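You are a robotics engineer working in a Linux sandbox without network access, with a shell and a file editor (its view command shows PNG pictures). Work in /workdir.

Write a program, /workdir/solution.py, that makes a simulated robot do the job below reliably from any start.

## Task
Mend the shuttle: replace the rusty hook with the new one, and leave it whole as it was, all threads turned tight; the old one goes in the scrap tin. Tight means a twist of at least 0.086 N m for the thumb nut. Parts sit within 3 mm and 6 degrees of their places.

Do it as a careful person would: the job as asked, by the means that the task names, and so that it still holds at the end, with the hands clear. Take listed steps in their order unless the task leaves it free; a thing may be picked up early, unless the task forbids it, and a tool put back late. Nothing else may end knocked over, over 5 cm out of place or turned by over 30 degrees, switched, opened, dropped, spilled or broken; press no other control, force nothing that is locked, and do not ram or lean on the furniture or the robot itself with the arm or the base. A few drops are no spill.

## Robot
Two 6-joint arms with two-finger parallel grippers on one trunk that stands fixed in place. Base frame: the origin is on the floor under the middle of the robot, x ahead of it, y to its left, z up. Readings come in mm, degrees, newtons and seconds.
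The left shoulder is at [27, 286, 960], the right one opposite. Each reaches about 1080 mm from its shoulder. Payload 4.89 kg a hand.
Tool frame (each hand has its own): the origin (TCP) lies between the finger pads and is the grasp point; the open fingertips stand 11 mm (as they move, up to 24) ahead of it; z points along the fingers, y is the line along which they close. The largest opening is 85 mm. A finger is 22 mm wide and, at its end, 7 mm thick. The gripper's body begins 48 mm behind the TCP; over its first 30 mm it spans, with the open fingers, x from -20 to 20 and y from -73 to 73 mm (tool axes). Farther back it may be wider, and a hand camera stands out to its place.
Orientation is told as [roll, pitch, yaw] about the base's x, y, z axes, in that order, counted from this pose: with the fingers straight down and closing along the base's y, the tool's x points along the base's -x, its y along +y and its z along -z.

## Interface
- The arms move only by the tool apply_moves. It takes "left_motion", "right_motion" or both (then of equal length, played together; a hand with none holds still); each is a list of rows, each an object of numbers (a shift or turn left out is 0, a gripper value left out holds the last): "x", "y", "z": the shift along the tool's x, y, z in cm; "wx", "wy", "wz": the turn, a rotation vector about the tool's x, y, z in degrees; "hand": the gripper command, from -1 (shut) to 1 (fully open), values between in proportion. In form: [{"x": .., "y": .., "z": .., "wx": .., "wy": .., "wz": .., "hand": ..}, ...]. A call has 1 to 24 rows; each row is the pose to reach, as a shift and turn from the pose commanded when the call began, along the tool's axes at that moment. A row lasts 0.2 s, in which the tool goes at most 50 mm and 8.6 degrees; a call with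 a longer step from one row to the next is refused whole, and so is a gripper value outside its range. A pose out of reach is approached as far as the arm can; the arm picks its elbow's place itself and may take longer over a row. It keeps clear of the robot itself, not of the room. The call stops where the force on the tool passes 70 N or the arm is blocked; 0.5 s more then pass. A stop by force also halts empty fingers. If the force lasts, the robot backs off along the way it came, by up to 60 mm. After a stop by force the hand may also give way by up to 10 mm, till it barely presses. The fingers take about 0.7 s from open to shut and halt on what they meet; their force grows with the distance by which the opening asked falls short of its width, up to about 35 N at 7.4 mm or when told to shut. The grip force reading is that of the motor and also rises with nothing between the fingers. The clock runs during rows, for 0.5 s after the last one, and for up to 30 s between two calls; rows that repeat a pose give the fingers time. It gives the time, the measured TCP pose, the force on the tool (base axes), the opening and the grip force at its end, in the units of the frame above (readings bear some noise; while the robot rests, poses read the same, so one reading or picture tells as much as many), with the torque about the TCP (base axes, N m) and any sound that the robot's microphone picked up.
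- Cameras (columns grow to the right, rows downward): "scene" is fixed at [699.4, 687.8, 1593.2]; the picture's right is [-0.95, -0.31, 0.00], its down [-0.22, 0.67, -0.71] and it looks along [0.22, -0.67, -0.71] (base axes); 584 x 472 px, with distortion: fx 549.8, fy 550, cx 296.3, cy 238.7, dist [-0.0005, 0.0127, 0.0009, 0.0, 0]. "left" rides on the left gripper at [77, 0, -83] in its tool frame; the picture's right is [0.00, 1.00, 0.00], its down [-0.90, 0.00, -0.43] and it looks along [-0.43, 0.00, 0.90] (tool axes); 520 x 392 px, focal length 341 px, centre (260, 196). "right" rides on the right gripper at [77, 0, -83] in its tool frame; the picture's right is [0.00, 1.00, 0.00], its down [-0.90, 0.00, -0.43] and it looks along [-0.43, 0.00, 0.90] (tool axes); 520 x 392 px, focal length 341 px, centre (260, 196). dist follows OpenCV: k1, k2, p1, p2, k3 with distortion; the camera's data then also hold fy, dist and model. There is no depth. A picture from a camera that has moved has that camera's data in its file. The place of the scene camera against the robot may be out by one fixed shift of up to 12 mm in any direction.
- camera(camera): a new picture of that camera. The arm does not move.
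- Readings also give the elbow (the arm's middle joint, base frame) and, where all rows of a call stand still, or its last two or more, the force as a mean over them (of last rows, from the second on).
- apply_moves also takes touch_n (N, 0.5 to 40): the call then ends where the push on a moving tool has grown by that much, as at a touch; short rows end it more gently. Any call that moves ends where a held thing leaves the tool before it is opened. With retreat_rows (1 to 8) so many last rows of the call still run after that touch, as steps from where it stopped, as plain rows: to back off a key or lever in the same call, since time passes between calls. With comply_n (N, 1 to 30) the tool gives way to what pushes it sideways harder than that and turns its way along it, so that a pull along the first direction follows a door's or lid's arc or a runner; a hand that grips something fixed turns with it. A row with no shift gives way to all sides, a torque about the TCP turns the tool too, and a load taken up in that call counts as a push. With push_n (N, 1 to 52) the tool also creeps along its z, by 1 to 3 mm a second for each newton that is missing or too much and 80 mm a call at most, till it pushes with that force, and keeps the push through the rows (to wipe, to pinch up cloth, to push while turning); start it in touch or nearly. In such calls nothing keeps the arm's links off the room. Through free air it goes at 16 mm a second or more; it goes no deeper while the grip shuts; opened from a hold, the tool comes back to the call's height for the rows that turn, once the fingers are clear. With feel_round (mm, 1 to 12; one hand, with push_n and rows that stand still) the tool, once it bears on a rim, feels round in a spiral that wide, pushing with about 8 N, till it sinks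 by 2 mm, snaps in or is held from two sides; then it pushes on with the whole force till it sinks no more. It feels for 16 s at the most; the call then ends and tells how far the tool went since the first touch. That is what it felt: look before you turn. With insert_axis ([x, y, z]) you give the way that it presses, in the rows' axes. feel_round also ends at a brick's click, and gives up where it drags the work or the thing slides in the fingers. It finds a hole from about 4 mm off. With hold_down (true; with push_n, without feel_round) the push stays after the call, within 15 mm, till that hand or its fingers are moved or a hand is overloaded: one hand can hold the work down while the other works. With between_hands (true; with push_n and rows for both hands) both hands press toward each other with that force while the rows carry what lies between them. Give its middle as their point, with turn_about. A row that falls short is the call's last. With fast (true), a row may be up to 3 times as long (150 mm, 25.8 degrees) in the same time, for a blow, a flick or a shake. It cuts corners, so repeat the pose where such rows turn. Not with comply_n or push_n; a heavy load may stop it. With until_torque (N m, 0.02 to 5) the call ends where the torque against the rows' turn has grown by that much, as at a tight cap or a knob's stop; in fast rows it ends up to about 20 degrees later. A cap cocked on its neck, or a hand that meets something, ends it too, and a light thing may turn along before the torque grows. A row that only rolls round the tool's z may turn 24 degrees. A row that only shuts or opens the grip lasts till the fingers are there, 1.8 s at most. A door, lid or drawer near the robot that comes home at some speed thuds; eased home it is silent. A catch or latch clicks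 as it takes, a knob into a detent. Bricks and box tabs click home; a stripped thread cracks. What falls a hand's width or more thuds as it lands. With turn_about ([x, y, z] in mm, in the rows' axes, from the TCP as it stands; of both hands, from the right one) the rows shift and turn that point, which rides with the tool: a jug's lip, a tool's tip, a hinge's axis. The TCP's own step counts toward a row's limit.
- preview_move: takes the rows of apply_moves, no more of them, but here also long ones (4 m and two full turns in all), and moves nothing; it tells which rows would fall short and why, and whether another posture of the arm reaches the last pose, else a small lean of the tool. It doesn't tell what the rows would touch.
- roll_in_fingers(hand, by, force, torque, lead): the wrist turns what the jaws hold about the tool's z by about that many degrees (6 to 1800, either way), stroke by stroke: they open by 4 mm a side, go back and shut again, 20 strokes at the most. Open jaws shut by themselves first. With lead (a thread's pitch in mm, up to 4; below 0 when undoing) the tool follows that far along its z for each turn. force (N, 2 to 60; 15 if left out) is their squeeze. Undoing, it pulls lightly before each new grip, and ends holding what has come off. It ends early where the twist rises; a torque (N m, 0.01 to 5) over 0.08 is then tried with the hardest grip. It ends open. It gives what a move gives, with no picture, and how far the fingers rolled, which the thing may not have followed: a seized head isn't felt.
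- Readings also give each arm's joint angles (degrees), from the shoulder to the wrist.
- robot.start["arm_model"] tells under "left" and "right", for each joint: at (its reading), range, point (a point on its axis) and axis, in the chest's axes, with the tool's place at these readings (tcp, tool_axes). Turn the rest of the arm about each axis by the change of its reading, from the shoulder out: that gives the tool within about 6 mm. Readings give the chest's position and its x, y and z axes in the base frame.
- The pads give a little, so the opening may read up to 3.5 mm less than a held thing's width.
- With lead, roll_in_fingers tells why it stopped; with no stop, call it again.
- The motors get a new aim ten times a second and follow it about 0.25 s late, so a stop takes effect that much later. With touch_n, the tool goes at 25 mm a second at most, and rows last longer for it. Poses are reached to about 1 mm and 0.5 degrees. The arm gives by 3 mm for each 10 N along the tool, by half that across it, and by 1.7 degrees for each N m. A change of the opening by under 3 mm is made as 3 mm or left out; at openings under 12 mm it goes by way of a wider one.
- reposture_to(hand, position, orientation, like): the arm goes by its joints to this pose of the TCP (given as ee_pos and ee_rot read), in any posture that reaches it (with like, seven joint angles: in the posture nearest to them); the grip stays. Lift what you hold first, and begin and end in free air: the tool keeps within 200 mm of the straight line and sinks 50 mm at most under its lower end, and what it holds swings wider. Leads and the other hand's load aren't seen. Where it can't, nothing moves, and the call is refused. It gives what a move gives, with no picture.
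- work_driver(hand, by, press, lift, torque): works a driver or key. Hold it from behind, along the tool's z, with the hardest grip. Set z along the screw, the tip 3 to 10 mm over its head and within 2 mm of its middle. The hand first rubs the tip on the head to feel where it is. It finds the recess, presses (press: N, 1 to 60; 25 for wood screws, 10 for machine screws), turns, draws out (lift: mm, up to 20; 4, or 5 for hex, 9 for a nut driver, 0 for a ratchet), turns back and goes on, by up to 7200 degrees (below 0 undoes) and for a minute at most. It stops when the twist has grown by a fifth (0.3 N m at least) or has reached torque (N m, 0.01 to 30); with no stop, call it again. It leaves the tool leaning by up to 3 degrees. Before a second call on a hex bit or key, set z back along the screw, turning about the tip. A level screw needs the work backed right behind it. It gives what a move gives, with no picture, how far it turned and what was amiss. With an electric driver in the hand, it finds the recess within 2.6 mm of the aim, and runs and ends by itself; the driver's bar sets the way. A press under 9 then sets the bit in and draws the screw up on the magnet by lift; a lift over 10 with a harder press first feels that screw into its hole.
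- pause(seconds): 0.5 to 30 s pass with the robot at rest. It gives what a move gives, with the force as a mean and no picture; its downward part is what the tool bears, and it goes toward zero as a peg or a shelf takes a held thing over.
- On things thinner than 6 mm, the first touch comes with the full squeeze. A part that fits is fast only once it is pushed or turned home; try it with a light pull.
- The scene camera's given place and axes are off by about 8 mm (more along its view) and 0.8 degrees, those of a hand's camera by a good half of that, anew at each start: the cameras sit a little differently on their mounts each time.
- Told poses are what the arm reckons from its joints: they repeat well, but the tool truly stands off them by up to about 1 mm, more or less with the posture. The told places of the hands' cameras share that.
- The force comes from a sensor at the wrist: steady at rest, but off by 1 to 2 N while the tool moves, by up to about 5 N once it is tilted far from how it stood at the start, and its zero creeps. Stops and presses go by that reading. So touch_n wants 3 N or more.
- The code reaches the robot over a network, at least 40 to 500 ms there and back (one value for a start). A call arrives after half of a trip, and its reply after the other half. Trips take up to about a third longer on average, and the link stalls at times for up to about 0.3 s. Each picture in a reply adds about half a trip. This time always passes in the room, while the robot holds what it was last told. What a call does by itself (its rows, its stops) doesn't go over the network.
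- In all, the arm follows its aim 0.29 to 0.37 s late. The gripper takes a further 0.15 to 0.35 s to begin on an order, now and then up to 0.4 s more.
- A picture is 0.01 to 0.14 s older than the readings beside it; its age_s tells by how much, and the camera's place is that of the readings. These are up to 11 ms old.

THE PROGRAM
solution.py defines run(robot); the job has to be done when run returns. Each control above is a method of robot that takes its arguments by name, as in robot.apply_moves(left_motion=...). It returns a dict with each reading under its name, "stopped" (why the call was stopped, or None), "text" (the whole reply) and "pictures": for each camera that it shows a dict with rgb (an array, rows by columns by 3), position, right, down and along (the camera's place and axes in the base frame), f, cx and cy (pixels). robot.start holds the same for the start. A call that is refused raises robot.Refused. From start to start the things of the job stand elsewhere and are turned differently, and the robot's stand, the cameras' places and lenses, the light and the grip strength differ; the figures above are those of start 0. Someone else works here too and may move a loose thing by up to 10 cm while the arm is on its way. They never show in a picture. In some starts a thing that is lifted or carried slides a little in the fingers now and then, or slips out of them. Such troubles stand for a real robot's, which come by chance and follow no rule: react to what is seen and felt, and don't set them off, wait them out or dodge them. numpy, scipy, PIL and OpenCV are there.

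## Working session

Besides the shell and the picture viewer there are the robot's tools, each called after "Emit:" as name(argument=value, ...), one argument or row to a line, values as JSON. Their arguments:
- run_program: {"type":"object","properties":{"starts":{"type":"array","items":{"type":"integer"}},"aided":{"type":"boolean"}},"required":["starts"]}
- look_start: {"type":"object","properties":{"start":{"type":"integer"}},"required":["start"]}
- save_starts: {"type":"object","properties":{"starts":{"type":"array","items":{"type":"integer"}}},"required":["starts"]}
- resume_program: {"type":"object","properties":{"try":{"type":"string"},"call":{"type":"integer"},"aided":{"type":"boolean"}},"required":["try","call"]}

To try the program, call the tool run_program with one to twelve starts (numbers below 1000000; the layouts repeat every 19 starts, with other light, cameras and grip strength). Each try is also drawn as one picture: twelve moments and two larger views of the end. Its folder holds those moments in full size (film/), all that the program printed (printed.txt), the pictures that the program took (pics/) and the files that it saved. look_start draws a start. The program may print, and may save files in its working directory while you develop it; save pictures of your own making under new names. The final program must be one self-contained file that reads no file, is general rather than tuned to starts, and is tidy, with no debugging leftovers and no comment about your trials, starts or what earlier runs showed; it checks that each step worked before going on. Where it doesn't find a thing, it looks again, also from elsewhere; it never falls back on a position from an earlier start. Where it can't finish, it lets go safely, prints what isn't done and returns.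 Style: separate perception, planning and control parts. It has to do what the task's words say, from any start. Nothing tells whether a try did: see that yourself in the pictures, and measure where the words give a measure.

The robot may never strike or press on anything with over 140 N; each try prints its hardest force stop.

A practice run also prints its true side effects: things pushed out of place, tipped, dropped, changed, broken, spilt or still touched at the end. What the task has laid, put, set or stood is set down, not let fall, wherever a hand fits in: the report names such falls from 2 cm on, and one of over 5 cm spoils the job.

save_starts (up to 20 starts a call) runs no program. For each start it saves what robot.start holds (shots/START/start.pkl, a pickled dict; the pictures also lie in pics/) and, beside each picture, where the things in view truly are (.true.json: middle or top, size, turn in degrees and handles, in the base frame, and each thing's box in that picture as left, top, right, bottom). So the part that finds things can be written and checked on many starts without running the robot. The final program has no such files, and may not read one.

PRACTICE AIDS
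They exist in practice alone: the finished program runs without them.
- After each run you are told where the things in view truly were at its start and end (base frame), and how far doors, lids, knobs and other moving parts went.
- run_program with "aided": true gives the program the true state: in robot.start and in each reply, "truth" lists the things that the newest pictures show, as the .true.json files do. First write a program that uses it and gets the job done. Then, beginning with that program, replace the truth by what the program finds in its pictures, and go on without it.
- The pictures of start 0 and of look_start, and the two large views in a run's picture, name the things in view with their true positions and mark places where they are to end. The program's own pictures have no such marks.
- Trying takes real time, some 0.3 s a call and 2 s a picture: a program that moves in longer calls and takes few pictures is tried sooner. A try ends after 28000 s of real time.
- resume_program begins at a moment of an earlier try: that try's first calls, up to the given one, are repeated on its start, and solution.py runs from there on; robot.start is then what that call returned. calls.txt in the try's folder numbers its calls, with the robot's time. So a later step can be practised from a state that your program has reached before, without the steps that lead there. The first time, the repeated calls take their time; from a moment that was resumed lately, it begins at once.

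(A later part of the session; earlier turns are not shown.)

Emit:
run_program(
  starts=[3,6,8,9,10,11,12,13,14,16,17,18],
  aided=true,
)

```text
start 3: the program ran to its end; ended at 1439 s after 406 calls; force stops 0; side effects: none; picture: runs/021_start3/film.png
truly, at the start (base frame, mm): new hook middle [822.0, 38.0, 747.0], turned -49.0 degrees; shuttle cover middle [745.0, -100.0, 850.0], turned -90.0 degrees; scrap tin top [758.0, 170.0, 744.0], turned -110.0 degrees; scrap tin middle [758.0, 170.0, 751.0], turned -110.0 degrees
truly, at the end (base frame, mm): new hook middle [822.0, 38.0, 747.0], turned -49.0 degrees; race ring middle [743.0, -101.0, 854.0], turned -87.0 degrees; wound bobbin middle [592.0, 20.0, 746.0], turned -67.0 degrees; thumb nut middle [592.0, -61.0, 746.0], turned 32.0 degrees; thumb nut middle [592.0, -21.0, 746.0], turned 15.0 degrees; bobbin case middle [593.0, 70.0, 748.0], turned -90.0 degrees; shuttle cover middle [591.0, -310.0, 760.0], turned -90.0 degrees; rusty hook middle [745.0, -100.0, 841.0], turned -90.0 degrees; scrap tin top [758.0, 170.0, 744.0], turned -110.0 degrees
cover: it isn't between the fingers
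bobbin: it isn't between the fingers
inner thumb nut: it isn't between the fingers
outer thumb nut: it isn't between the fingers
race ring: it isn't between the fingers
The shuttle is mended, and the rusty hook is in the tin.

start 6: the program ran to its end; ended at 953 s after 279 calls; force stops 0; side effects: hook rusty was dropped, not set down; picture: runs/021_start6/film.png
truly, at the start (base frame, mm): new hook middle [697.0, 31.0, 747.0], turned 18.0 degrees; shuttle cover middle [645.0, -100.0, 850.0], turned -90.0 degrees; scrap tin top [730.0, 144.0, 744.0], turned 64.0 degrees; cream sewing machine middle [714.0, -240.0, 807.0], turned -90.0 degrees; scrap tin middle [730.0, 144.0, 751.0], turned 64.0 degrees
truly, at the end (base frame, mm): new hook middle [697.0, 31.0, 747.0], turned 18.0 degrees; race ring middle [492.0, -191.0, 744.0], turned -89.0 degrees; wound bobbin middle [492.0, 19.0, 746.0], turned -67.0 degrees; thumb nut middle [492.0, -61.0, 746.0], turned 0.0 degrees; thumb nut middle [492.0, -20.0, 746.0], turned -69.0 degrees; bobbin case middle [491.0, 69.0, 748.0], turned -90.0 degrees; shuttle cover middle [491.0, -309.0, 760.0], turned -90.0 degrees; rusty hook middle [637.0, -49.0, 747.0], turned -119.0 degrees; scrap tin top [730.0, 144.0, 744.0], turned 64.0 degrees; cream sewing machine middle [714.0, -240.0, 807.0], turned -90.0 degrees
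cover: it isn't between the fingers
bobbin case: it isn't between the fingers
inner thumb nut: it isn't between the fingers
outer thumb nut: it isn't between the fingers
rusty hook: it isn't between the fingers
Stopped: the new hook isn't to be seen. Not done: look at the new hook, fit the new hook, fit the race ring, fit the outer thumb nut, fit the inner thumb nut, fit the bobbin, fit the bobbin case, fit the cover.

start 8: the program ran to its end; ended at 1796 s after 578 calls; force stops 0; side effects: none; picture: runs/021_start8/film.png
truly, at the start (base frame, mm): new hook middle [897.0, 84.0, 747.0], turned -29.0 degrees; shuttle cover middle [795.0, -50.0, 850.0], turned -90.0 degrees; scrap tin top [880.0, 240.0, 744.0], turned -48.0 degrees; scrap tin middle [880.0, 240.0, 751.0], turned -48.0 degrees
truly, at the end (base frame, mm): new hook middle [832.0, 79.0, 747.0], turned -18.0 degrees; wound bobbin middle [795.0, -50.0, 855.0], turned -44.0 degrees; thumb nut middle [839.0, 208.0, 746.0], turned 40.0 degrees; shuttle cover middle [795.0, -50.0, 850.0], turned -89.0 degrees; scrap tin top [880.0, 240.0, 744.0], turned -48.0 degrees
bobbin case: it isn't between the fingers
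inner thumb nut: it isn't between the fingers
inner thumb nut: it isn't between the fingers
outer thumb nut: it isn't between the fingers
race ring: it isn't between the fingers
race ring: it isn't between the fingers
rusty hook: it isn't between the fingers
new hook: it isn't between the fingers
new hook: it isn't between the fingers
race ring: it isn't between the fingers
inner thumb nut: it isn't between the fingers
bobbin case: it isn't between the fingers
cover: it isn't between the fingers
The shuttle is mended, and the rusty hook is in the tin.

start 9: the program ran to its end; ended at 1045 s after 258 calls; force stops 0; side effects: none; picture: runs/021_start9/film.png
truly, at the start (base frame, mm): new hook middle [916.0, 49.0, 747.0], turned 160.0 degrees; shuttle cover middle [795.0, -100.0, 850.0], turned -90.0 degrees; scrap tin top [806.0, 128.0, 744.0], turned -178.0 degrees
truly, at the end (base frame, mm): new hook middle [916.0, 49.0, 747.0], turned 160.0 degrees; race ring middle [642.0, -190.0, 744.0], turned -87.0 degrees; wound bobbin middle [657.0, -184.0, 754.0], turned -78.0 degrees; thumb nut middle [793.0, -3.0, 748.0], turned -173.0 degrees; thumb nut middle [643.0, -227.0, 754.0], turned -176.0 degrees; bobbin case middle [642.0, 70.0, 748.0], turned -90.0 degrees; shuttle cover middle [642.0, -310.0, 760.0], turned -90.0 degrees; rusty hook middle [795.0, -100.0, 841.0], turned -92.0 degrees; scrap tin top [806.0, 128.0, 744.0], turned -178.0 degrees
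cover: it isn't between the fingers
bobbin case: it isn't between the fingers
bobbin: it isn't between the fingers
inner thumb nut: it isn't between the fingers
inner thumb nut: it can't be brought there
inner thumb nut: it can't be brought there
inner thumb nut: it can't be brought there
inner thumb nut: it can't be brought there
inner thumb nut: it can't be brought there
inner thumb nut: it can't be brought there
inner thumb nut: it can't be brought there
inner thumb nut: it can't be brought there
inner thumb nut: it can't be brought there
outer thumb nut: it isn't between the fingers
rusty hook: it isn't between the fingers
Stopped: the new hook isn't to be seen. Not done: look at the new hook, fit the new hook, fit the race ring, fit the outer thumb nut, fit the inner thumb nut, fit the bobbin, fit the bobbin case, fit the cover.

start 10: the program ran to its end; ended at 1164 s after 287 calls; force stops 0; side effects: none; picture: runs/021_start10/film.png
truly, at the start (base frame, mm): new hook middle [781.0, 107.0, 747.0], turned -151.0 degrees; shuttle cover middle [745.0, -150.0, 850.0], turned -90.0 degrees; scrap tin top [827.0, 231.0, 744.0], turned -67.0 degrees; cream sewing machine middle [814.0, -290.0, 807.0], turned -90.0 degrees; scrap tin middle [827.0, 231.0, 751.0], turned -67.0 degrees
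truly, at the end (base frame, mm): new hook middle [781.0, 107.0, 747.0], turned -151.0 degrees; race ring middle [592.0, -241.0, 744.0], turned -90.0 degrees; wound bobbin middle [592.0, -30.0, 746.0], turned -68.0 degrees; thumb nut middle [592.0, -110.0, 746.0], turned 42.0 degrees; thumb nut middle [592.0, -69.0, 746.0], turned 113.0 degrees; bobbin case middle [592.0, 20.0, 748.0], turned -89.0 degrees; shuttle cover middle [592.0, -360.0, 760.0], turned -90.0 degrees; rusty hook middle [745.0, -150.0, 841.0], turned -88.0 degrees; scrap tin top [827.0, 231.0, 744.0], turned -67.0 degrees; cream sewing machine middle [814.0, -290.0, 807.0], turned -90.0 degrees
cover: it isn't between the fingers
bobbin case: it isn't between the fingers
bobbin: it isn't between the fingers
inner thumb nut: it isn't between the fingers
outer thumb nut: it isn't between the fingers
rusty hook: it isn't between the fingers
Stopped: the new hook isn't to be seen. Not done: look at the new hook, fit the new hook, fit the race ring, fit the outer thumb nut, fit the inner thumb nut, fit the bobbin, fit the bobbin case, fit the cover.

start 11: the program ran to its end; ended at 1158 s after 341 calls; force stops 0; side effects: none; picture: runs/021_start11/film.png
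truly, at the start (base frame, mm): new hook middle [786.0, 84.0, 747.0], turned -92.0 degrees; shuttle cover middle [695.0, -50.0, 850.0], turned -90.0 degrees; scrap tin top [676.0, 230.0, 744.0], turned -86.0 degrees; scrap tin middle [676.0, 230.0, 751.0], turned -86.0 degrees; cream sewing machine middle [764.0, -190.0, 807.0], turned -90.0 degrees
truly, at the end (base frame, mm): new hook middle [786.0, 84.0, 747.0], turned -92.0 degrees; race ring middle [654.0, -51.0, 847.0], turned -88.0 degrees; wound bobbin middle [542.0, 70.0, 746.0], turned -68.0 degrees; thumb nut middle [542.0, -11.0, 746.0], turned 34.0 degrees; thumb nut middle [542.0, 29.0, 746.0], turned 113.0 degrees; bobbin case middle [704.0, 156.0, 748.0], turned 47.0 degrees; shuttle cover middle [543.0, -259.0, 760.0], turned -90.0 degrees; rusty hook middle [695.0, -50.0, 841.0], turned -90.0 degrees; scrap tin top [676.0, 230.0, 744.0], turned -86.0 degrees; scrap tin middle [676.0, 230.0, 751.0], turned -86.0 degrees; cream sewing machine middle [764.0, -190.0, 807.0], turned -90.0 degrees
cover: it isn't between the fingers
bobbin case: it isn't between the fingers
bobbin: it isn't between the fingers
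inner thumb nut: it isn't between the fingers
outer thumb nut: it isn't between the fingers
race ring: it isn't between the fingers
rusty hook: the fingers met something
rusty hook: the fingers met something
rusty hook: the fingers met something
rusty hook: the fingers met something
rusty hook: the fingers met something
rusty hook: the fingers met something
rusty hook: the fingers met something
rusty hook: the fingers met something
rusty hook: the fingers met something
rusty hook: the fingers met something
Stopped: the new hook isn't to be seen. Not done: look at the new hook, fit the new hook, fit the race ring, fit the outer thumb nut, fit the inner thumb nut, fit the bobbin, fit the bobbin case, fit the cover.

start 12: the program ran to its end; ended at 2614 s after 717 calls; force stops 0; side effects: none; picture: runs/021_start12/film.png
truly, at the start (base frame, mm): new hook middle [765.0, 90.0, 747.0], turned -135.0 degrees; shuttle cover middle [745.0, -50.0, 850.0], turned -90.0 degrees; scrap tin top [736.0, 319.0, 744.0], turned -69.0 degrees; scrap tin middle [736.0, 319.0, 751.0], turned -69.0 degrees; cream sewing machine middle [814.0, -190.0, 807.0], turned -90.0 degrees
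truly, at the end (base frame, mm): new hook middle [745.0, -50.0, 841.0], turned -106.0 degrees; race ring middle [640.0, -91.0, 746.0], turned -59.0 degrees; wound bobbin middle [757.0, 239.0, 749.0], turned -5.0 degrees; thumb nut middle [745.0, -12.0, 853.0], turned -147.0 degrees; thumb nut middle [745.0, -88.0, 853.0], turned 111.0 degrees; bobbin case middle [745.0, -50.0, 857.0], turned 90.0 degrees; shuttle cover middle [616.0, -103.0, 769.0], turned -62.0 degrees; rusty hook middle [730.0, 306.0, 751.0], turned -152.0 degrees; scrap tin top [736.0, 319.0, 744.0], turned -69.0 degrees; scrap tin middle [736.0, 319.0, 751.0], turned -69.0 degrees
cover: it isn't between the fingers
bobbin case: it isn't between the fingers
bobbin: it isn't between the fingers
inner thumb nut: it isn't between the fingers
outer thumb nut: it isn't between the fingers
race ring: it isn't between the fingers
rusty hook: it isn't between the fingers
new hook: it isn't between the fingers
outer thumb nut: it isn't between the fingers
outer thumb nut: it doesn't stay where it was seen
outer thumb nut: it doesn't stay where it was seen
outer thumb nut: it doesn't stay where it was seen
outer thumb nut: it doesn't stay where it was seen
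bobbin: it isn't between the fingers
The shuttle is mended, and the rusty hook is in the tin.

start 13: the program ran to its end; ended at 2770 s after 887 calls; force stops 0; side effects: none; picture: runs/021_start13/film.png
truly, at the start (base frame, mm): new hook middle [813.0, -43.0, 747.0], turned 93.0 degrees; shuttle cover middle [745.0, -150.0, 850.0], turned -90.0 degrees; scrap tin top [826.0, 198.0, 744.0], turned -122.0 degrees; scrap tin middle [826.0, 198.0, 751.0], turned -122.0 degrees
truly, at the end (base frame, mm): new hook middle [745.0, -151.0, 841.0], turned 42.0 degrees; race ring middle [746.0, -149.0, 853.0], turned -86.0 degrees; wound bobbin middle [744.0, -150.0, 855.0], turned -67.0 degrees; thumb nut middle [636.0, -167.0, 746.0], turned -68.0 degrees; thumb nut middle [746.0, -35.0, 746.0], turned 22.0 degrees; shuttle cover middle [593.0, -361.0, 760.0], turned -90.0 degrees; rusty hook middle [828.0, 198.0, 751.0], turned -135.0 degrees; scrap tin top [826.0, 198.0, 744.0], turned -122.0 degrees; cream sewing machine middle [813.0, -290.0, 807.0], turned -90.0 degrees
cover: it isn't between the fingers
bobbin case: it isn't between the fingers
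inner thumb nut: it isn't between the fingers
race ring: it isn't between the fingers
new hook: it isn't between the fingers
race ring: it isn't between the fingers
race ring: it isn't between the fingers
inner thumb nut: it isn't between the fingers
inner thumb nut: it doesn't stay where it was seen
inner thumb nut: it doesn't stay where it was seen
inner thumb nut: it doesn't stay where it was seen
inner thumb nut: it doesn't stay where it was seen
inner thumb nut: it doesn't stay where it was seen
inner thumb nut: it doesn't stay where it was seen
inner thumb nut: it doesn't stay where it was seen
inner thumb nut: it doesn't stay where it was seen
inner thumb nut: it doesn't stay where it was seen
bobbin: it doesn't go into its seat
bobbin: it isn't between the fingers
The shuttle is mended, and the rusty hook is in the tin.

start 14: the program ran to its end; ended at 1010 s after 267 calls; force stops 0; side effects: none; picture: runs/021_start14/film.png
truly, at the start (base frame, mm): new hook middle [822.0, 51.0, 747.0], turned -36.0 degrees; shuttle cover middle [695.0, -100.0, 850.0], turned -90.0 degrees; scrap tin top [680.0, 195.0, 744.0], turned -71.0 degrees; scrap tin middle [680.0, 195.0, 751.0], turned -71.0 degrees; cream sewing machine middle [764.0, -240.0, 807.0], turned -90.0 degrees
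truly, at the end (base frame, mm): new hook middle [822.0, 51.0, 747.0], turned -36.0 degrees; race ring middle [541.0, -190.0, 744.0], turned -90.0 degrees; thumb nut middle [542.0, -60.0, 746.0], turned 23.0 degrees; shuttle cover middle [543.0, -310.0, 760.0], turned -90.0 degrees; rusty hook middle [681.0, 193.0, 751.0], turned -90.0 degrees; scrap tin top [680.0, 195.0, 744.0], turned -71.0 degrees; cream sewing machine middle [764.0, -240.0, 807.0], turned -90.0 degrees; scrap tin middle [680.0, 195.0, 751.0], turned -71.0 degrees
cover: it isn't between the fingers
bobbin: it isn't between the fingers
inner thumb nut: it isn't between the fingers
outer thumb nut: it isn't between the fingers
race ring: it isn't between the fingers
Stopped: the new hook isn't to be seen. Not done: look at the new hook, fit the new hook, fit the race ring, fit the outer thumb nut, fit the inner thumb nut, fit the bobbin, fit the bobbin case, fit the cover.

start 16: the program ran to its end; ended at 1688 s after 499 calls; force stops 0; side effects: none; picture: runs/021_start16/film.png
truly, at the start (base frame, mm): new hook middle [878.0, 141.0, 747.0], turned -48.0 degrees; shuttle cover middle [845.0, -100.0, 850.0], turned -90.0 degrees; scrap tin top [821.0, 31.0, 744.0], turned -14.0 degrees; scrap tin middle [821.0, 31.0, 751.0], turned -14.0 degrees
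truly, at the end (base frame, mm): new hook middle [878.0, 141.0, 747.0], turned -48.0 degrees; race ring middle [845.0, -100.0, 843.0], turned -90.0 degrees; wound bobbin middle [827.0, -59.0, 749.0], turned -26.0 degrees; thumb nut middle [800.0, 20.0, 752.0], turned 119.0 degrees; thumb nut middle [846.0, -58.0, 748.0], turned -120.0 degrees; bobbin case middle [845.0, -100.0, 857.0], turned -91.0 degrees; shuttle cover middle [845.0, -100.0, 850.0], turned -90.0 degrees; scrap tin top [821.0, 31.0, 744.0], turned -14.0 degrees
cover: it isn't between the fingers
bobbin case: it isn't between the fingers
inner thumb nut: it isn't between the fingers
outer thumb nut: it isn't between the fingers
rusty hook: it isn't between the fingers
bobbin: it isn't between the fingers
bobbin case: it isn't between the fingers
The shuttle is mended, and the rusty hook is in the tin.

start 17: the program ran to its end; ended at 1041 s after 244 calls; force stops 0; side effects: none; picture: runs/021_start17/film.png
truly, at the start (base frame, mm): new hook middle [796.0, 125.0, 747.0], turned 126.0 degrees; shuttle cover middle [745.0, -50.0, 850.0], turned -90.0 degrees; scrap tin top [908.0, 171.0, 744.0], turned -96.0 degrees; cream sewing machine middle [814.0, -190.0, 807.0], turned -90.0 degrees
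truly, at the end (base frame, mm): new hook middle [796.0, 125.0, 747.0], turned 126.0 degrees; race ring middle [715.0, -51.0, 838.0], turned -94.0 degrees; wound bobbin middle [592.0, 70.0, 746.0], turned -68.0 degrees; thumb nut middle [591.0, -3.0, 746.0], turned -68.0 degrees; thumb nut middle [592.0, 29.0, 746.0], turned 113.0 degrees; bobbin case middle [592.0, 121.0, 748.0], turned -88.0 degrees; shuttle cover middle [592.0, -260.0, 760.0], turned -90.0 degrees; rusty hook middle [745.0, -50.0, 841.0], turned -90.0 degrees; scrap tin top [908.0, 171.0, 744.0], turned -96.0 degrees
cover: it isn't between the fingers
bobbin case: it isn't between the fingers
inner thumb nut: it isn't between the fingers
outer thumb nut: it isn't between the fingers
race ring: it isn't between the fingers
rusty hook: the fingers met something
Stopped: the new hook isn't to be seen. Not done: look at the new hook, fit the new hook, fit the race ring, fit the outer thumb nut, fit the inner thumb nut, fit the bobbin, fit the bobbin case, fit the cover.

start 18: the program ran to its end; ended at 2148 s after 641 calls; force stops 0; side effects: none; picture: runs/021_start18/film.png
truly, at the start (base frame, mm): new hook middle [976.0, 117.0, 747.0], turned 111.0 degrees; shuttle cover middle [795.0, -50.0, 850.0], turned -90.0 degrees; scrap tin top [812.0, 162.0, 744.0], turned -41.0 degrees; scrap tin middle [812.0, 162.0, 751.0], turned -41.0 degrees
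truly, at the end (base frame, mm): new hook middle [976.0, 117.0, 747.0], turned 111.0 degrees; race ring middle [795.0, -50.0, 843.0], turned -89.0 degrees; wound bobbin middle [795.0, -50.0, 840.0], turned -66.0 degrees; thumb nut middle [795.0, -12.0, 853.0], turned -3.0 degrees; thumb nut middle [795.0, -88.0, 853.0], turned -131.0 degrees; bobbin case middle [781.0, 56.0, 748.0], turned -77.0 degrees; shuttle cover middle [662.0, -51.0, 760.0], turned -90.0 degrees; rusty hook middle [806.0, 153.0, 751.0], turned -120.0 degrees; scrap tin top [812.0, 162.0, 744.0], turned -41.0 degrees
cover: it isn't between the fingers
bobbin case: it isn't between the fingers
inner thumb nut: it isn't between the fingers
outer thumb nut: it isn't between the fingers
race ring: it isn't between the fingers
race ring: it isn't between the fingers
race ring: it isn't between the fingers
outer thumb nut: it isn't between the fingers
inner thumb nut: it isn't between the fingers
bobbin: it isn't between the fingers
bobbin: it isn't in its seat
bobbin case: it isn't between the fingers
cover: it isn't between the fingers
The shuttle is mended, and the rusty hook is in the tin.
```

```bash
cd /workdir; wc -l src/*.py dev/*.py; cat src/a_geometry.py src/b_shapes.py
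```

```text
   246 src/a_geometry.py
   173 src/b_shapes.py
   216 src/c_perception.py
   240 src/d_bench.py
   301 src/e_planning.py
   506 src/f_control.py
   215 dev/aided1.py
    59 dev/base.py
    33 dev/col.py
    13 dev/ds.py
    62 dev/inject.py
    15 dev/kin.py
    89 dev/lib.py
     4 dev/logit.py
    18 dev/mont.py
    14 dev/p_tight.py
    30 dev/t1.py
    20 dev/t2.py
     9 dev/t_find.py
    19 dev/t_loc.py
    30 dev/t_plan.py
    76 dev/vis0.py
    66 dev/wrap.py
  2454 total
"""Replace the rusty hook in a sewing machine's shuttle.

The shuttle is taken apart (cover, bobbin case, bobbin, two thumb nuts, race
ring), the old hook goes into the scrap tin, and the shuttle is rebuilt round
the new hook.  The file has five parts: geometry, the shapes of the things,
perception, planning and control.  Lengths are in mm, angles in degrees.
"""
import contextlib
import functools
import itertools
import re
from dataclasses import dataclass, replace

import cv2
import numpy as np
from scipy.spatial.transform import Rotation

# =============================================================================
# Geometry
# =============================================================================
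UP = np.array([0.0, 0.0, 1.0])


def turn(x=0.0, y=0.0, z=0.0):
    """The rotation about the fixed x, y and z axes, in that order."""
    return Rotation.from_euler("xyz", [x, y, z], degrees=True).as_matrix()


def wrap(angle, period=360.0):
    return (angle + period / 2) % period - period / 2


def unit(vectors):
    return vectors / (np.linalg.norm(vectors, axis=-1, keepdims=True) + 1e-12)


def grid(*axes):
    """All combinations of the values on the axes, one a row."""
    return np.stack(np.meshgrid(*axes, indexing="ij"), -1).reshape(-1, len(axes)).astype(float)


def span(half, step):
    """Evenly spaced values from -half to half that include 0."""
    count = int(round(half / step))
    return np.arange(-count, count + 1) * float(step)


class Pose:
    """A rigid placement.  Calling it carries points into the outer frame."""

    def __init__(self, p=(0, 0, 0), R=np.eye(3)):
        self.p = np.array(p, float)
        self.R = np.array(R, float)

    def __call__(self, points):
        return np.asarray(points, float) @ self.R.T + self.p

    def __mul__(self, other):
        return Pose(self(other.p), self.R @ other.R)

    def inverse(self):
        return Pose(-self.p @ self.R, self.R.T)

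    def shifted(self, offset):
        return Pose(self.p + offset, self.R)

    def turned(self, yaw):
        return Pose(self.p, turn(z=yaw) @ self.R)

    @property
    def yaw(self):
        return np.degrees(np.arctan2(-self.R[0, 1], self.R[1, 1]))

    @property
    def tilt(self):
        return np.degrees(np.arccos(np.clip(self.R[2, 2], -1, 1)))

    def gap(self, other):
        """The distance and the angle to another pose."""
        return np.linalg.norm(self.p - other.p), np.degrees(Rotation.from_matrix(self.R.T @ other.R).magnitude())


class Prism:
    """A convex outline (anticlockwise) drawn out from one height to another."""

    def __init__(self, outline, bottom, top, rounding=0.0):
        self.outline, self.top, self.rounding = np.array(outline, float), top, rounding
        along = unit(np.roll(self.outline, -1, 0) - self.outline)
        sides = np.c_[along[:, 1], -along[:, 0], np.zeros(len(along))]
        self.normals = np.vstack([sides, UP, -UP])
        self.offsets = np.r_[(sides[:, :2] * self.outline).sum(1), top, -bottom]
        self.corners = np.vstack([np.c_[self.outline, np.full(len(along), z)] for z in (bottom, top)])

    def hides(self, points, eye, skin):
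        """Which points the prism, less a skin all round, hides from the eye."""
        depth = self.offsets - skin - 0.3 * self.rounding - points @ self.normals.T
        rate = (eye - points) @ self.normals.T
        reach = depth / np.where(np.abs(rate) < 1e-9, 1e-9, rate)
        enter = np.where(rate <= -1e-9, reach, 0).max(1, initial=0)
        leave = np.where(rate > -1e-9, reach, 1).min(1, initial=1)
        return enter < leave

    def faces(self, step):
        """Points all over the top and the bottom."""
        points = self.surface(step)
        inside = (points @ self.normals.T - self.offsets).max(1) < 1e-6
        return np.vstack([points[inside], self.corners])

    def surface(self, step):
        """Points all over the prism, taken as its bounding box."""
        low, high = self.corners.min(0), self.corners.max(0)
        points = grid(*[np.linspace(a, b, int(np.ceil((b - a) / step)) + 1) for a, b in zip(low, high)])
        return points[((points == low) | (points == high)).any(1)]


def block(x, y, z, rounding=0.0):
    (x0, x1), (y0, y1) = sorted(x), sorted(y)
    return Prism([(x0, y0), (x1, y0), (x1, y1), (x0, y1)], *z, rounding)


def envelope(points):
    """The upright prism round some points."""
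    outline = cv2.convexHull(np.round(points[:, :2] * 4).astype(np.int32))[:, 0] / 4
    return Prism(outline, points[:, 2].min(), points[:, 2].max())


def around(radius, count, z=0.0, y=0.0, phase=0.0):
    """Points on a level circle."""
    angle = np.arange(count) * 2 * np.pi / count + phase
    return np.c_[radius * np.cos(angle), y + radius * np.sin(angle), np.full(count, z)]


class Shape:
    """What a thing looks like: its solids, its edges and its coloured spots."""

    def __init__(self, skin=0.3):
        self.solids, self.circles, self.rims, self.rods, self.spots = [], [], [], [], {}
        self.skin = skin

    def circle(self, radius, z, y=0.0):
        self.circles.append((radius, z, y))
        return self

    def line(self, start, end, radius=0.0):
        """A straight edge; with a radius, the two flanks of a round rod."""
        self.rods.append((np.array(start, float), np.array(end, float), radius))
        return self

    def loop(self, x, y, z, radius=0.0):
        """A level rectangle of straight edges."""
        corners = [(x[0], y[0], z), (x[1], y[0], z), (x[1], y[1], z), (x[0], y[1], z)]
        for start, end in zip(corners, corners[1:] + corners[:1]):
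            self.line(start, end, radius)
        return self

    def solid(self, prism):
        self.solids.append(prism)
        return self

    def cylinder(self, radius, z, y=0.0, bevel=0.0):
        self.solid(Prism(around(radius, 24, y=y)[:, :2], *z))
        self.circle(radius, z[0], y).circle(radius - bevel, z[1], y)
        if bevel:
            self.rims.append((radius, z[1] - bevel / 2, y))     # shows where the bevelled top faces away
        return self.line((0, y, z[0]), (0, y, z[1]), radius)

    def box(self, x, y, z, rounding=0.0):
        self.solid(block(x, y, z, rounding))
        x, y, z = [(a + rounding, b - rounding) for a, b in (x, y, z)]
        for corner in itertools.product(x, y):
            self.line((*corner, z[0]), (*corner, z[1]), rounding)
        return self.loop(x, y, z[0], rounding).loop(x, y, z[1], rounding)

    def paint(self, material, *points):
        self.spots[material] = np.vstack(points)
        return self

    @property
    def corners(self):
        return np.vstack([solid.corners for solid in self.solids])

    def hides(self, points, eye):
        hidden = np.zeros(len(points), bool)
        for solid in self.solids:
            hidden |= solid.hides(points, eye, self.skin)
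        return hidden

    def edges(self, eye, step):
        """Short pieces (two points each) along the edges that face the eye."""
        pieces = []
        for radius, z, y in self.circles + [rim for rim in self.rims if eye[2] < rim[1]]:
            count = max(10, int(2 * np.pi * radius / step))
            pieces.append(np.stack([around(radius, count, z, y), around(radius, count, z, y, 0.01)], 1))
        for start, end, radius in self.rods:
            count = max(2, int(np.linalg.norm(end - start) / step))
            points = start + (end - start) * np.linspace(0, 1, count + 2)[1:-1, None]
            way = unit(end - start)
            flank = radius * unit(np.cross(way, eye - start))
            for side in (flank, -flank) if radius else (flank,):
                pieces.append(np.stack([points + side, points + side + 0.1 * way], 1))
        pieces = np.concatenate(pieces)
        return pieces[~self.hides(pieces[:, 0], eye)]


class Group:
    """Several (shape, pose) pairs that are seen as one shape."""

    def __init__(self, members):
        self.members, self.spots = members, {}
        for shape, pose in members:
            for material, points in shape.spots.items():
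                self.spots[material] = np.vstack([self.spots.get(material, np.zeros((0, 3))), pose(points)])

    def hides(self, points, eye):
        hidden = np.zeros(len(points), bool)
        for shape, pose in self.members:
            back = pose.inverse()
            hidden[~hidden] = shape.hides(back(points[~hidden]), back(eye))
        return hidden

    def edges(self, eye, step):
        pieces = np.concatenate([pose(shape.edges(pose.inverse()(eye), step)) for shape, pose in self.members])
        return pieces[~self.hides(pieces[:, 0], eye)]


class Terrain:
    """How high things stand over each place on a table."""

    def __init__(self, level, prisms):
        self.level, self.prisms = level, prisms

    def height(self, points, margin=0.0):
        """The top of whatever comes within the margin of each point, seen from above."""
        flat, height = points[:, :2], np.full(len(points), self.level)
        low, high = flat.min(0) - margin, flat.max(0) + margin
        for prism in self.prisms:
            if (prism.outline.max(0) > low).all() and (prism.outline.min(0) < high).all():
                near = (flat @ prism.normals[:-2, :2].T - prism.offsets[:-2]).max(1) < margin
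                height[near] = np.maximum(height[near], prism.top)
        return height

    def overlap(self, points, margin=0.0):
        """How far the points have to rise to be over everything."""
        return (self.height(points, margin) - points[:, 2]).max()


# =============================================================================
# The shapes of the things
# =============================================================================
@dataclass
class Face:
    """A way in which a part can lie, and how it is gripped then."""

    R: np.ndarray       # the part's turn from upright
    width: float        # between the flats by which it is gripped
    flats: list         # the yaws of the tool that meet them
    depth: float        # how far down from its top the fingertips go
    basin: float        # how far it may be tipped and yet settle this way


@dataclass
class Kind:
    """A sort of loose part.  Its frame lies in its middle, with z up its axis."""

    shape: Shape
    faces: list                 # the upright one first
    symmetry: float = 0.0       # the turn after which it looks the same; 0 if round
    reversible: bool = False    # whether either end may be up

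    def points(self):
        """Points on its top and bottom."""
        return np.vstack([solid.faces(4.0) for solid in self.shape.solids])

    @property
    def width(self):
        return self.faces[0].width

    @property
    def height(self):
        return 2 * self.under(UPRIGHT)

    def under(self, R):
        """How far it reaches below its middle when it is turned like that."""
        return -(self.shape.corners @ R[2]).min()

    def alike(self, pose):
        """The pose, and the same with the other end up if that comes to the same."""
        return [pose, pose * Pose(R=turn(y=180))] if self.reversible else [pose]


UPRIGHT, ON_SIDE, ON_FLANK, INVERTED = turn(), turn(x=90), turn(y=90), turn(x=180)


def drum_faces(width, height, flats, depth):
    """A short drum stands, or lies on its side, where it is taken across or by its ends."""
    return [Face(UPRIGHT, width, flats, depth, 30), Face(ON_SIDE, width, (90, 270), width - 2, 15),
            Face(ON_SIDE, height, (0, 180), width - 2, 0)]


def hook_kind(material):
    shape = Shape().cylinder(20.0, (-7.5, -3.5)).cylinder(12.0, (-3.5, 7.5), bevel=0.6)
    shape.circle(2.9, 7.5).circle(2.9, -7.5)
    shape.paint(material, around(7.5, 12, 7.5), around(16, 12, -3.5), around(8, 8, -7.5), around(15, 12, -7.5))
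    return Kind(shape, [Face(UPRIGHT, 22.8, range(18, 360, 36), 9.0, 30),
                        Face(INVERTED, 39.0, range(0, 360, 30), 12.0, 0)])


def ring_kind():
    shape = Shape().cylinder(25.0, (-4, 4)).box((-9, 9), (-47, 47), (-4, 4))
    shape.rods = [rod for rod in shape.rods if rod[0][1] != -rod[1][1] or not rod[0][1]]
    for z in (-4, 4):
        shape.circle(13.0, z).circle(2.9, z, -38).circle(2.9, z, 38)
        for x, side in itertools.product((-9, 9), (-1, 1)):
            shape.line((x, 24 * side, z), (x, 47 * side, z))
    ears = grid((-5.5, 5.5), (-43, -30, 30, 43), (-4, 4))
    shape.paint("black", around(19, 12, 4), around(19, 12, -4), ears)
    flats = grid((90, 270), (-33.75, -11.25, 11.25, 33.75)).sum(1)
    return Kind(shape, [Face(UPRIGHT, 49.0, flats, 7.0, 20)], 180, reversible=True)


def nut_kind():
    shape = Shape().cylinder(9.0, (-5.5, 6), bevel=0.95).circle(2.7, 6).circle(2.7, -6)
    shape.paint("brass", around(6, 10, 6), around(6, 10, -6), around(9, 10))
    return Kind(shape, drum_faces(16.8, 12, np.arange(22.5, 360, 45), 10.5), reversible=True)


def bobbin_kind():
    shape = Shape().cylinder(10.1, (-6, 6)).circle(2.85, 6).circle(2.85, -6)
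    shape.paint("steel", around(6.5, 10, 6), around(6.5, 10, -6)).paint("red", around(10, 12))
    return Kind(shape, drum_faces(18.6, 12, np.arange(22.5, 360, 45), 10.5), reversible=True)


def case_kind():
    shape = Shape().cylinder(12.5, (-7.5, 7.5), bevel=1.0).circle(11.0, -7.5).loop((-3, 3), (-9, 9), 7.8)
    shape.paint("steel", around(9.5, 12, 7.5), around(4, 4, 7.5))
    return Kind(shape, [*drum_faces(24.0, 15, range(15, 360, 30), 12.0), Face(INVERTED, 24.0, (90, 270), 13.0, 0)], 180)


def cover_kind():
    shape = Shape().box((-29, 29), (-52, 52), (-20, 20), 2.0).loop((-26, 26), (-49, 49), -20)
    for y in (-12, -6, 0, 6, 12):
        shape.line((-16, y, 20), (16, y, 20))
    shape.paint("blue", grid((-22, 22), span(44, 22), (-20, 20)), grid((-29, 29), span(40, 20), (0,)),
                grid(span(20, 20), (-52, 52), (0,)))
    faces = [Face(R, 58.0, (90, 270), 30.0, basin) for R, basin in ((UPRIGHT, 30), (ON_SIDE, 10), (INVERTED, 0))]
    return Kind(shape, [*faces, Face(ON_FLANK, 40.0, (90, 270), 30.0, 0)], 180)


def tin_kind():
    shape = Shape().solid(block((-39, 39), (-51.5, 51.5), (-11, -7)))
    for side in (-1, 1):
        shape.solid(block((38.5 * side, 39.5 * side), (-52, 52), (-11, 11)))
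        shape.solid(block((-39.5, 39.5), (51 * side, 52 * side), (-11, 11)))
        for x, y, z in ((41.8, 54.3, 10.5), (39.5, 52.0, -10.0)):
            shape.line((x * side, -46, z), (x * side, 46, z)).line((-34, y * side, z), (34, y * side, z))
    shape.paint("red", grid(span(30, 15), span(42, 14), (-7,)), grid((-37, 37), span(42, 14), (5,)))
    return Kind(shape, [Face(UPRIGHT, 85.0, (), 0.0, 0)], 180)


def machine_shape():
    """The sewing machine, which lies on its side.  Its frame lies on the table
    under the shuttle's pin, with y along the free arm and x toward the head."""
    shape = Shape(skin=0.5)
    shape.box((-72, -56), (-320, 60), (0, 110), 5).box((-33, 33), (-205, 56), (26, 90), 2)
    shape.box((88, 209), (-39, 51), (2, 110), 10).box((136, 203), (-205, -25), (13, 110), 10)
    shape.box((-56, 211), (-320, -202), (0, 115), 9)
    shape.solid(block((30, 200), (-340, -245), (0, 134))).solid(block((33, 88), (-8, 12), (45, 68)))
    shape.paint("blue", grid((-64,), span(180, 20) - 130, (110,)), grid((-72,), span(180, 20) - 130, (60,)))
    return shape


def race_shape():
    """The fixed race with its pin and two studs, in the machine's frame."""
    shape = Shape().cylinder(23.5, (90, 99)).circle(20.5, 99).cylinder(2.5, (99, 120.0))
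    shape.circles.remove((2.5, 99, 0.0))
    for side in (-1, 1):
        shape.solid(block((-9, 9), (20 * side, 46.5 * side), (90, 99))).cylinder(2.4, (99, 116.3), 38 * side)
        for z in (90, 99):
            shape.line((-9, 46.5 * side, z), (9, 46.5 * side, z))
            for x in (-9, 9):
                shape.line((x, 22 * side, z), (x, 46.5 * side, z))
    return shape


def fingertip(opening):
    """How far the fingertips stand ahead of the tool point."""
    return np.interp(opening, (0, 12, 25, 38, 50, 58, 70, 85), (23.7, 23.9, 23.6, 22.6, 20.9, 19.2, 16, 11))


def pad_shape(opening):
    """The edges of the finger pads that the hand's camera sees, in the tool frame."""
    shape, tip = Shape(), fingertip(opening)
    for side in (-1, 1):
        inner, rubber, outer = side * (opening / 2 + np.array([0, 1.58, 6.63]))
        root = tip - 37.1
        shape.line((10.96, inner, tip), (-10.96, inner, tip)).line((-10.96, inner, tip), (-10.96, inner, root))
        shape.line((10.96, outer, tip - 3), (10.96, outer, root)).line((10.96, rubber, tip - 3), (10.96, rubber, root))
        shape.line((10.96, rubber, root), (10.96, outer, root))
    return shape


def finger_shape(opening):
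    """The fingers with their links, in the tool frame."""
    shape, tip, half = Shape(skin=-0.5), fingertip(opening), opening / 2
    for side in (-1, 1):
        shape.solid(block((-11, 11), (side * half, side * (half + 7.5)), (tip - 38, tip)))
        shape.solid(block((-11, 11), (side * half, side * (half + 14)), (tip - 60, tip - 14)))
        shape.solid(block((-18, 18), (side * half, side * max(64, half + 31)), (-70, tip - 40)))
    return shape


HAND_BODY = (block((-20, 20), (-66, 66), (-85, -45)), block((-55, 97), (-28, 28), (-118, -78)),
             block((-45, 45), (-45, 45), (-200, -92)))
CAMERA_MOUNT = Pose((77, 0, -83), turn(y=-25.5) @ turn(z=90))
MACHINE, RACE = machine_shape(), race_shape()
TIN_FLOOR = 4.0
```

```bash
cd /workdir; cat src/c_perception.py
```

```text
# =============================================================================
# Perception
# =============================================================================
# A colour is log(red/green), log(blue/green) and log(brightness), each less
# that of the table's wood.  A material is a range of each, with soft ends.
WOOD = np.array([0.24, -0.43, 4.85])
MATERIALS = {
    "wood": ((-0.06, 0.06), (-0.10, 0.12), (-0.70, 0.40)),
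    "steel": ((-0.27, -0.06), (0.20, 0.47), (-0.70, 0.80)),
    "black": ((-0.32, -0.14), (0.32, 0.56), (-2.50, -0.55)),
    "brass": ((-0.10, 0.25), (-1.50, -0.28), (-1.20, 0.60)),
    "rust": ((0.15, 0.38), (0.00, 0.25), (-1.50, -0.30)),
    "red": ((0.48, 1.40), (0.15, 0.60), (-1.50, 0.10)),
    "blue": ((-0.55, -0.31), (0.46, 0.68), (-0.80, 0.60)),
    "paper": ((-0.27, -0.14), (0.26, 0.48), (0.00, 0.90)),
}
SOFTNESS = np.array([0.04, 0.06, 0.2])


def sample(image, pixels):
    """The image at fractional pixels; 0 outside it."""
    flat = np.asarray(pixels, np.float32).reshape(-1, 2)
    padded = np.zeros((len(flat) // 1024 + 1, 1024, 2), np.float32)
    padded.reshape(-1, 2)[:len(flat)] = flat
    values = cv2.remap(image, padded, None, cv2.INTER_LINEAR).reshape((-1,) + image.shape[2:])
    return values[:len(flat)].reshape(pixels.shape[:-1] + image.shape[2:])


class View:
    """One picture of a hand's camera, with the pose it was taken from."""

    def __init__(self, picture, tool, opening, mount):
        self.tool, self.camera, self.fingers = tool, tool * mount, finger_shape(opening)
        self.focal = picture["f"]
        self.centre = np.array([picture["cx"], picture["cy"]]) - 0.5
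        smooth = cv2.GaussianBlur(np.asarray(picture["rgb"], np.float32), (0, 0), 0.7)
        self.size = np.array(smooth.shape[1::-1])
        self.dx, self.dy = cv2.Sobel(smooth, -1, 1, 0) / 8, cv2.Sobel(smooth, -1, 0, 1) / 8
        xx, yy, xy = (self.dx ** 2).sum(2), (self.dy ** 2).sum(2), (self.dx * self.dy).sum(2)
        self.grain = np.dstack([xx - yy, 2 * xy]) / (xx + yy + 20)[..., None]
        self.soft_grain = cv2.GaussianBlur(self.grain, (0, 0), 1.2)
        level = np.log(smooth + 6)
        colour = np.dstack([level[..., 0] - level[..., 1], level[..., 2] - level[..., 1], level.mean(2)])
        woody = colour[(np.abs(colour - WOOD) < (0.1, 0.15, 0.5)).all(2)]
        self.colour = colour - (np.median(woody, 0) if len(woody) > 5000 else WOOD)
        self.likeness = {}

    def like(self, material):
        """How much each pixel looks like the material, from 0 to 1."""
        if material not in self.likeness:
            low, high = np.array(MATERIALS[material]).T
            beyond = (self.colour - np.clip(self.colour, low, high)) / SOFTNESS
            self.likeness[material] = np.exp(-0.5 * (beyond ** 2).sum(2)).astype(np.float32)
        return self.likeness[material]

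    def project(self, points):
        seen = (points - self.camera.p) @ self.camera.R
        return self.centre + self.focal * seen[..., :2] / np.maximum(seen[..., 2:], 1.0)

    def on_level(self, pixels, z):
        """Where the rays through the pixels meet the height z."""
        rays = np.c_[(pixels - self.centre) / self.focal, np.ones(len(pixels))] @ self.camera.R.T
        return self.camera.p + rays * (z - self.camera.p[2]) / np.minimum(rays[:, 2:], -0.1)

    def mm_per_pixel(self, point):
        return max((point - self.camera.p) @ self.camera.R[:, 2], 50.0) / self.focal

    def shows(self, points, others):
        """Which points lie in the picture, behind neither fingers nor other things."""
        pixels = self.project(points)
        shown = ((pixels > 2) & (pixels < self.size - 3)).all(1)
        shown[shown] = ~Group([(self.fingers, self.tool), *others]).hides(points[shown], self.camera.p)
        return shown

    def patches(self, materials, size, count=8):
        """The middle pixels of the most marked patches of these materials, size pixels wide."""
        like = np.maximum.reduce([self.like(material) for material in materials]).copy()
        for solid in self.fingers.solids:
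            cv2.fillConvexPoly(like, cv2.convexHull(self.project(self.tool(solid.corners)).astype(np.int32)), 0)
        marked = cv2.GaussianBlur(like, (0, 0), 0.3 * size) - cv2.GaussianBlur(like, (0, 0), 0.9 * size)
        peaks = (marked >= cv2.dilate(marked, np.ones((int(size) + 1,) * 2))) & (marked > 0.04)
        return np.argwhere(peaks)[np.argsort(-marked[peaks])[:count], ::-1]

    def outline(self, shape, pose, others, spacing=4.0):
        """The shape's edge pieces that this picture should show, in the shape's frame,
        and the share of them that nothing else hides."""
        pieces = shape.edges(pose.inverse()(self.camera.p), spacing * self.mm_per_pixel(pose.p))
        shown = self.shows(pose(pieces[:, 0]), others)
        return pieces[shown], shown.mean() if len(shown) else 0.0

    def spots(self, shape, pose, others):
        """The shape's coloured spots that this picture should show, by material."""
        eye = pose.inverse()(self.camera.p)
        return {material: points[~shape.hides(points, eye) & self.shows(pose(points), others)]
                for material, points in shape.spots.items()}

    def trace(self, pieces):
        """The pixels of edge pieces and the directions across them."""
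        ends = self.project(pieces)
        along = unit(ends[..., 1, :] - ends[..., 0, :])
        return ends[..., 0, :], np.stack([along[..., 1], -along[..., 0]], -1)

    def snap(self, pixels, across, reach):
        """The nearest true edges across the expected ones, and their strengths."""
        steps = span(reach, 0.25)
        probes = pixels[:, None] + across[:, None] * steps[:, None]
        slope = np.linalg.norm(sample(self.dx, probes) * across[:, None, :1]
                               + sample(self.dy, probes) * across[:, None, 1:], axis=-1)
        peaks = np.zeros(slope.shape)
        peaks[:, 1:-1] = slope[:, 1:-1] * ((slope[:, 1:-1] >= slope[:, :-2]) & (slope[:, 1:-1] > slope[:, 2:]))
        best = np.argmax(np.sqrt(peaks) * np.exp(-(steps / reach) ** 2), 1)
        strength = peaks[np.arange(len(best)), best]
        weight = np.clip(slope - 0.6 * strength[:, None], 0, None) * (np.abs(steps - steps[best, None]) < 1.6)
        offset = (weight * steps).sum(1) / (weight.sum(1) + 1e-9)
        return pixels + across * offset[:, None], strength


@dataclass
class Sighting:
    """A pose and how well the pictures bear it out."""

    pose: Pose
    edges: float    # how well the expected edges show, from 0 to 1
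    colour: float   # how well the colours fit, from 0 to 1
    shown: float    # the share of the edges that nothing hides
    length: int     # the number of edge pieces that were compared

    @property
    def score(self):
        return self.edges * (0.3 + 0.7 * self.colour) * min(1.0, self.shown / 0.5)

    @property
    def evidence(self):
        """Like the score, but in favour of the pose that explains more edges."""
        return (self.score - 0.2) * np.sqrt(self.length)


def agreement(views, shape, pose, others, shifts, soft=False):
    """For the pose and each shift of it: how well edges and colours agree with
    the pictures.  Also how much of the shape they show: the share in the second
    best picture, if there are several, and the pieces in all."""
    edges, colours, shares = [], [np.zeros((len(shifts), 0))], []
    for view in views:
        pieces, share = view.outline(shape, pose, others, 4.0 if soft else 3.0)
        across = view.trace(pose(pieces))[1]
        doubled = np.c_[across[:, 0] ** 2 - across[:, 1] ** 2, 2 * across.prod(1)]
        grain = sample(view.soft_grain if soft else view.grain, view.project(pose(pieces[:, 0]) + shifts[:, None]))
        edges.append((grain * doubled).sum(2))
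        shares.append(share)
        for material, points in view.spots(shape, pose, others).items():
            colours.append(sample(view.like(material), view.project(pose(points) + shifts[:, None])))
    edges, colours = np.hstack(edges), np.hstack(colours)
    colour = colours.mean(1) if colours.shape[1] else np.full(len(shifts), 0.7)
    return np.clip(edges.sum(1) / max(edges.shape[1], 1), 0, 1), colour, sorted(shares)[-2:][0], edges.shape[1]


def rate(views, shape, pose, others, shifts=np.zeros((1, 3)), soft=False):
    """The best sighting among shifts of a pose."""
    edges, colour, shown, length = agreement(views, shape, pose, others, shifts, soft)
    best = np.argmax(edges * (0.3 + 0.7 * colour))
    return Sighting(pose.shifted(shifts[best]), edges[best], colour[best], shown, length)


def refine(sights, start, spread, axes=np.eye(3), reaches=(4.0, 2.5, 1.5, 1.5)):
    """Fit one pose to the edges in (view, shape, other things) sights.  The spread
    is how far it may stray from the start: three shifts and three turns along the axes."""
    def placed(change):
        return Pose(start.p + axes @ change[:3],
                    Rotation.from_rotvec(axes @ change[3:], degrees=True).as_matrix() @ start.R)

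    change, firmness = np.zeros(6), 1 / np.array(spread, float) ** 2
    for reach in reaches:
        pose, matches = placed(change), []
        for view, shape, others in sights:
            pieces = view.outline(shape, pose, others, 3.0)[0]
            pixels, across = view.trace(pose(pieces))
            matches.append((view, pieces[:, 0], across, *view.snap(pixels, across, reach)))
        trust = np.concatenate([np.clip(match[4] / 10, 0, 1) for match in matches])

        def misses(change):
            pose = placed(change)
            return np.concatenate([((view.project(pose(points)) - found) * across).sum(1)
                                   for view, points, across, found, _ in matches])

        for _ in range(3):
            miss = misses(change)
            slope = np.stack([(misses(change + step) - miss) * 1e3 for step in np.eye(6) * 1e-3], 1)
            weight = trust / (1 + (miss / (0.3 * reach)) ** 2)
            change -= np.linalg.solve(slope.T @ (slope * weight[:, None]) + np.diag(firmness),
                                      slope.T @ (weight * miss) + firmness * change)
    return placed(change)


def calibrate_mount(pictures):
    """Where a camera truly sits on its hand, from (picture, opening) pairs of its own fingers."""
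    sights = []
    for picture, opening in pictures:
        view = View(picture, Pose(), opening, CAMERA_MOUNT)
        view.fingers = Shape()
        sights.append((view, pad_shape(opening), []))
    shifts = grid(span(12, 1), span(12, 0.5), span(12, 1.5))
    fit = sum(agreement([view], shape, Pose(), [], shifts, soft=True)[0] for view, shape, _ in sights)
    pads = refine(sights, Pose(shifts[np.argmax(fit)]), (4, 4, 4, 0.5, 0.5, 0.5), reaches=(4, 3, 2, 1.5, 1.5))
    return pads.inverse() * CAMERA_MOUNT


def best_fit(view, shape, guesses, others, reach, spread):
    """Slide each guessed pose level within reach, and fit the best to the edges."""
    step = max(1.5 * view.mm_per_pixel(guesses[0].p), reach / 25)
    shifts = grid(span(reach, step), span(reach, step), (0,))
    rough = max((rate([view], shape, guess, others, shifts, soft=True) for guess in guesses), key=lambda s: s.score)
    if rough.score < 0.05:
        return rough
    return rate([view], shape, refine([(view, shape, others)], rough.pose, spread), others)
```

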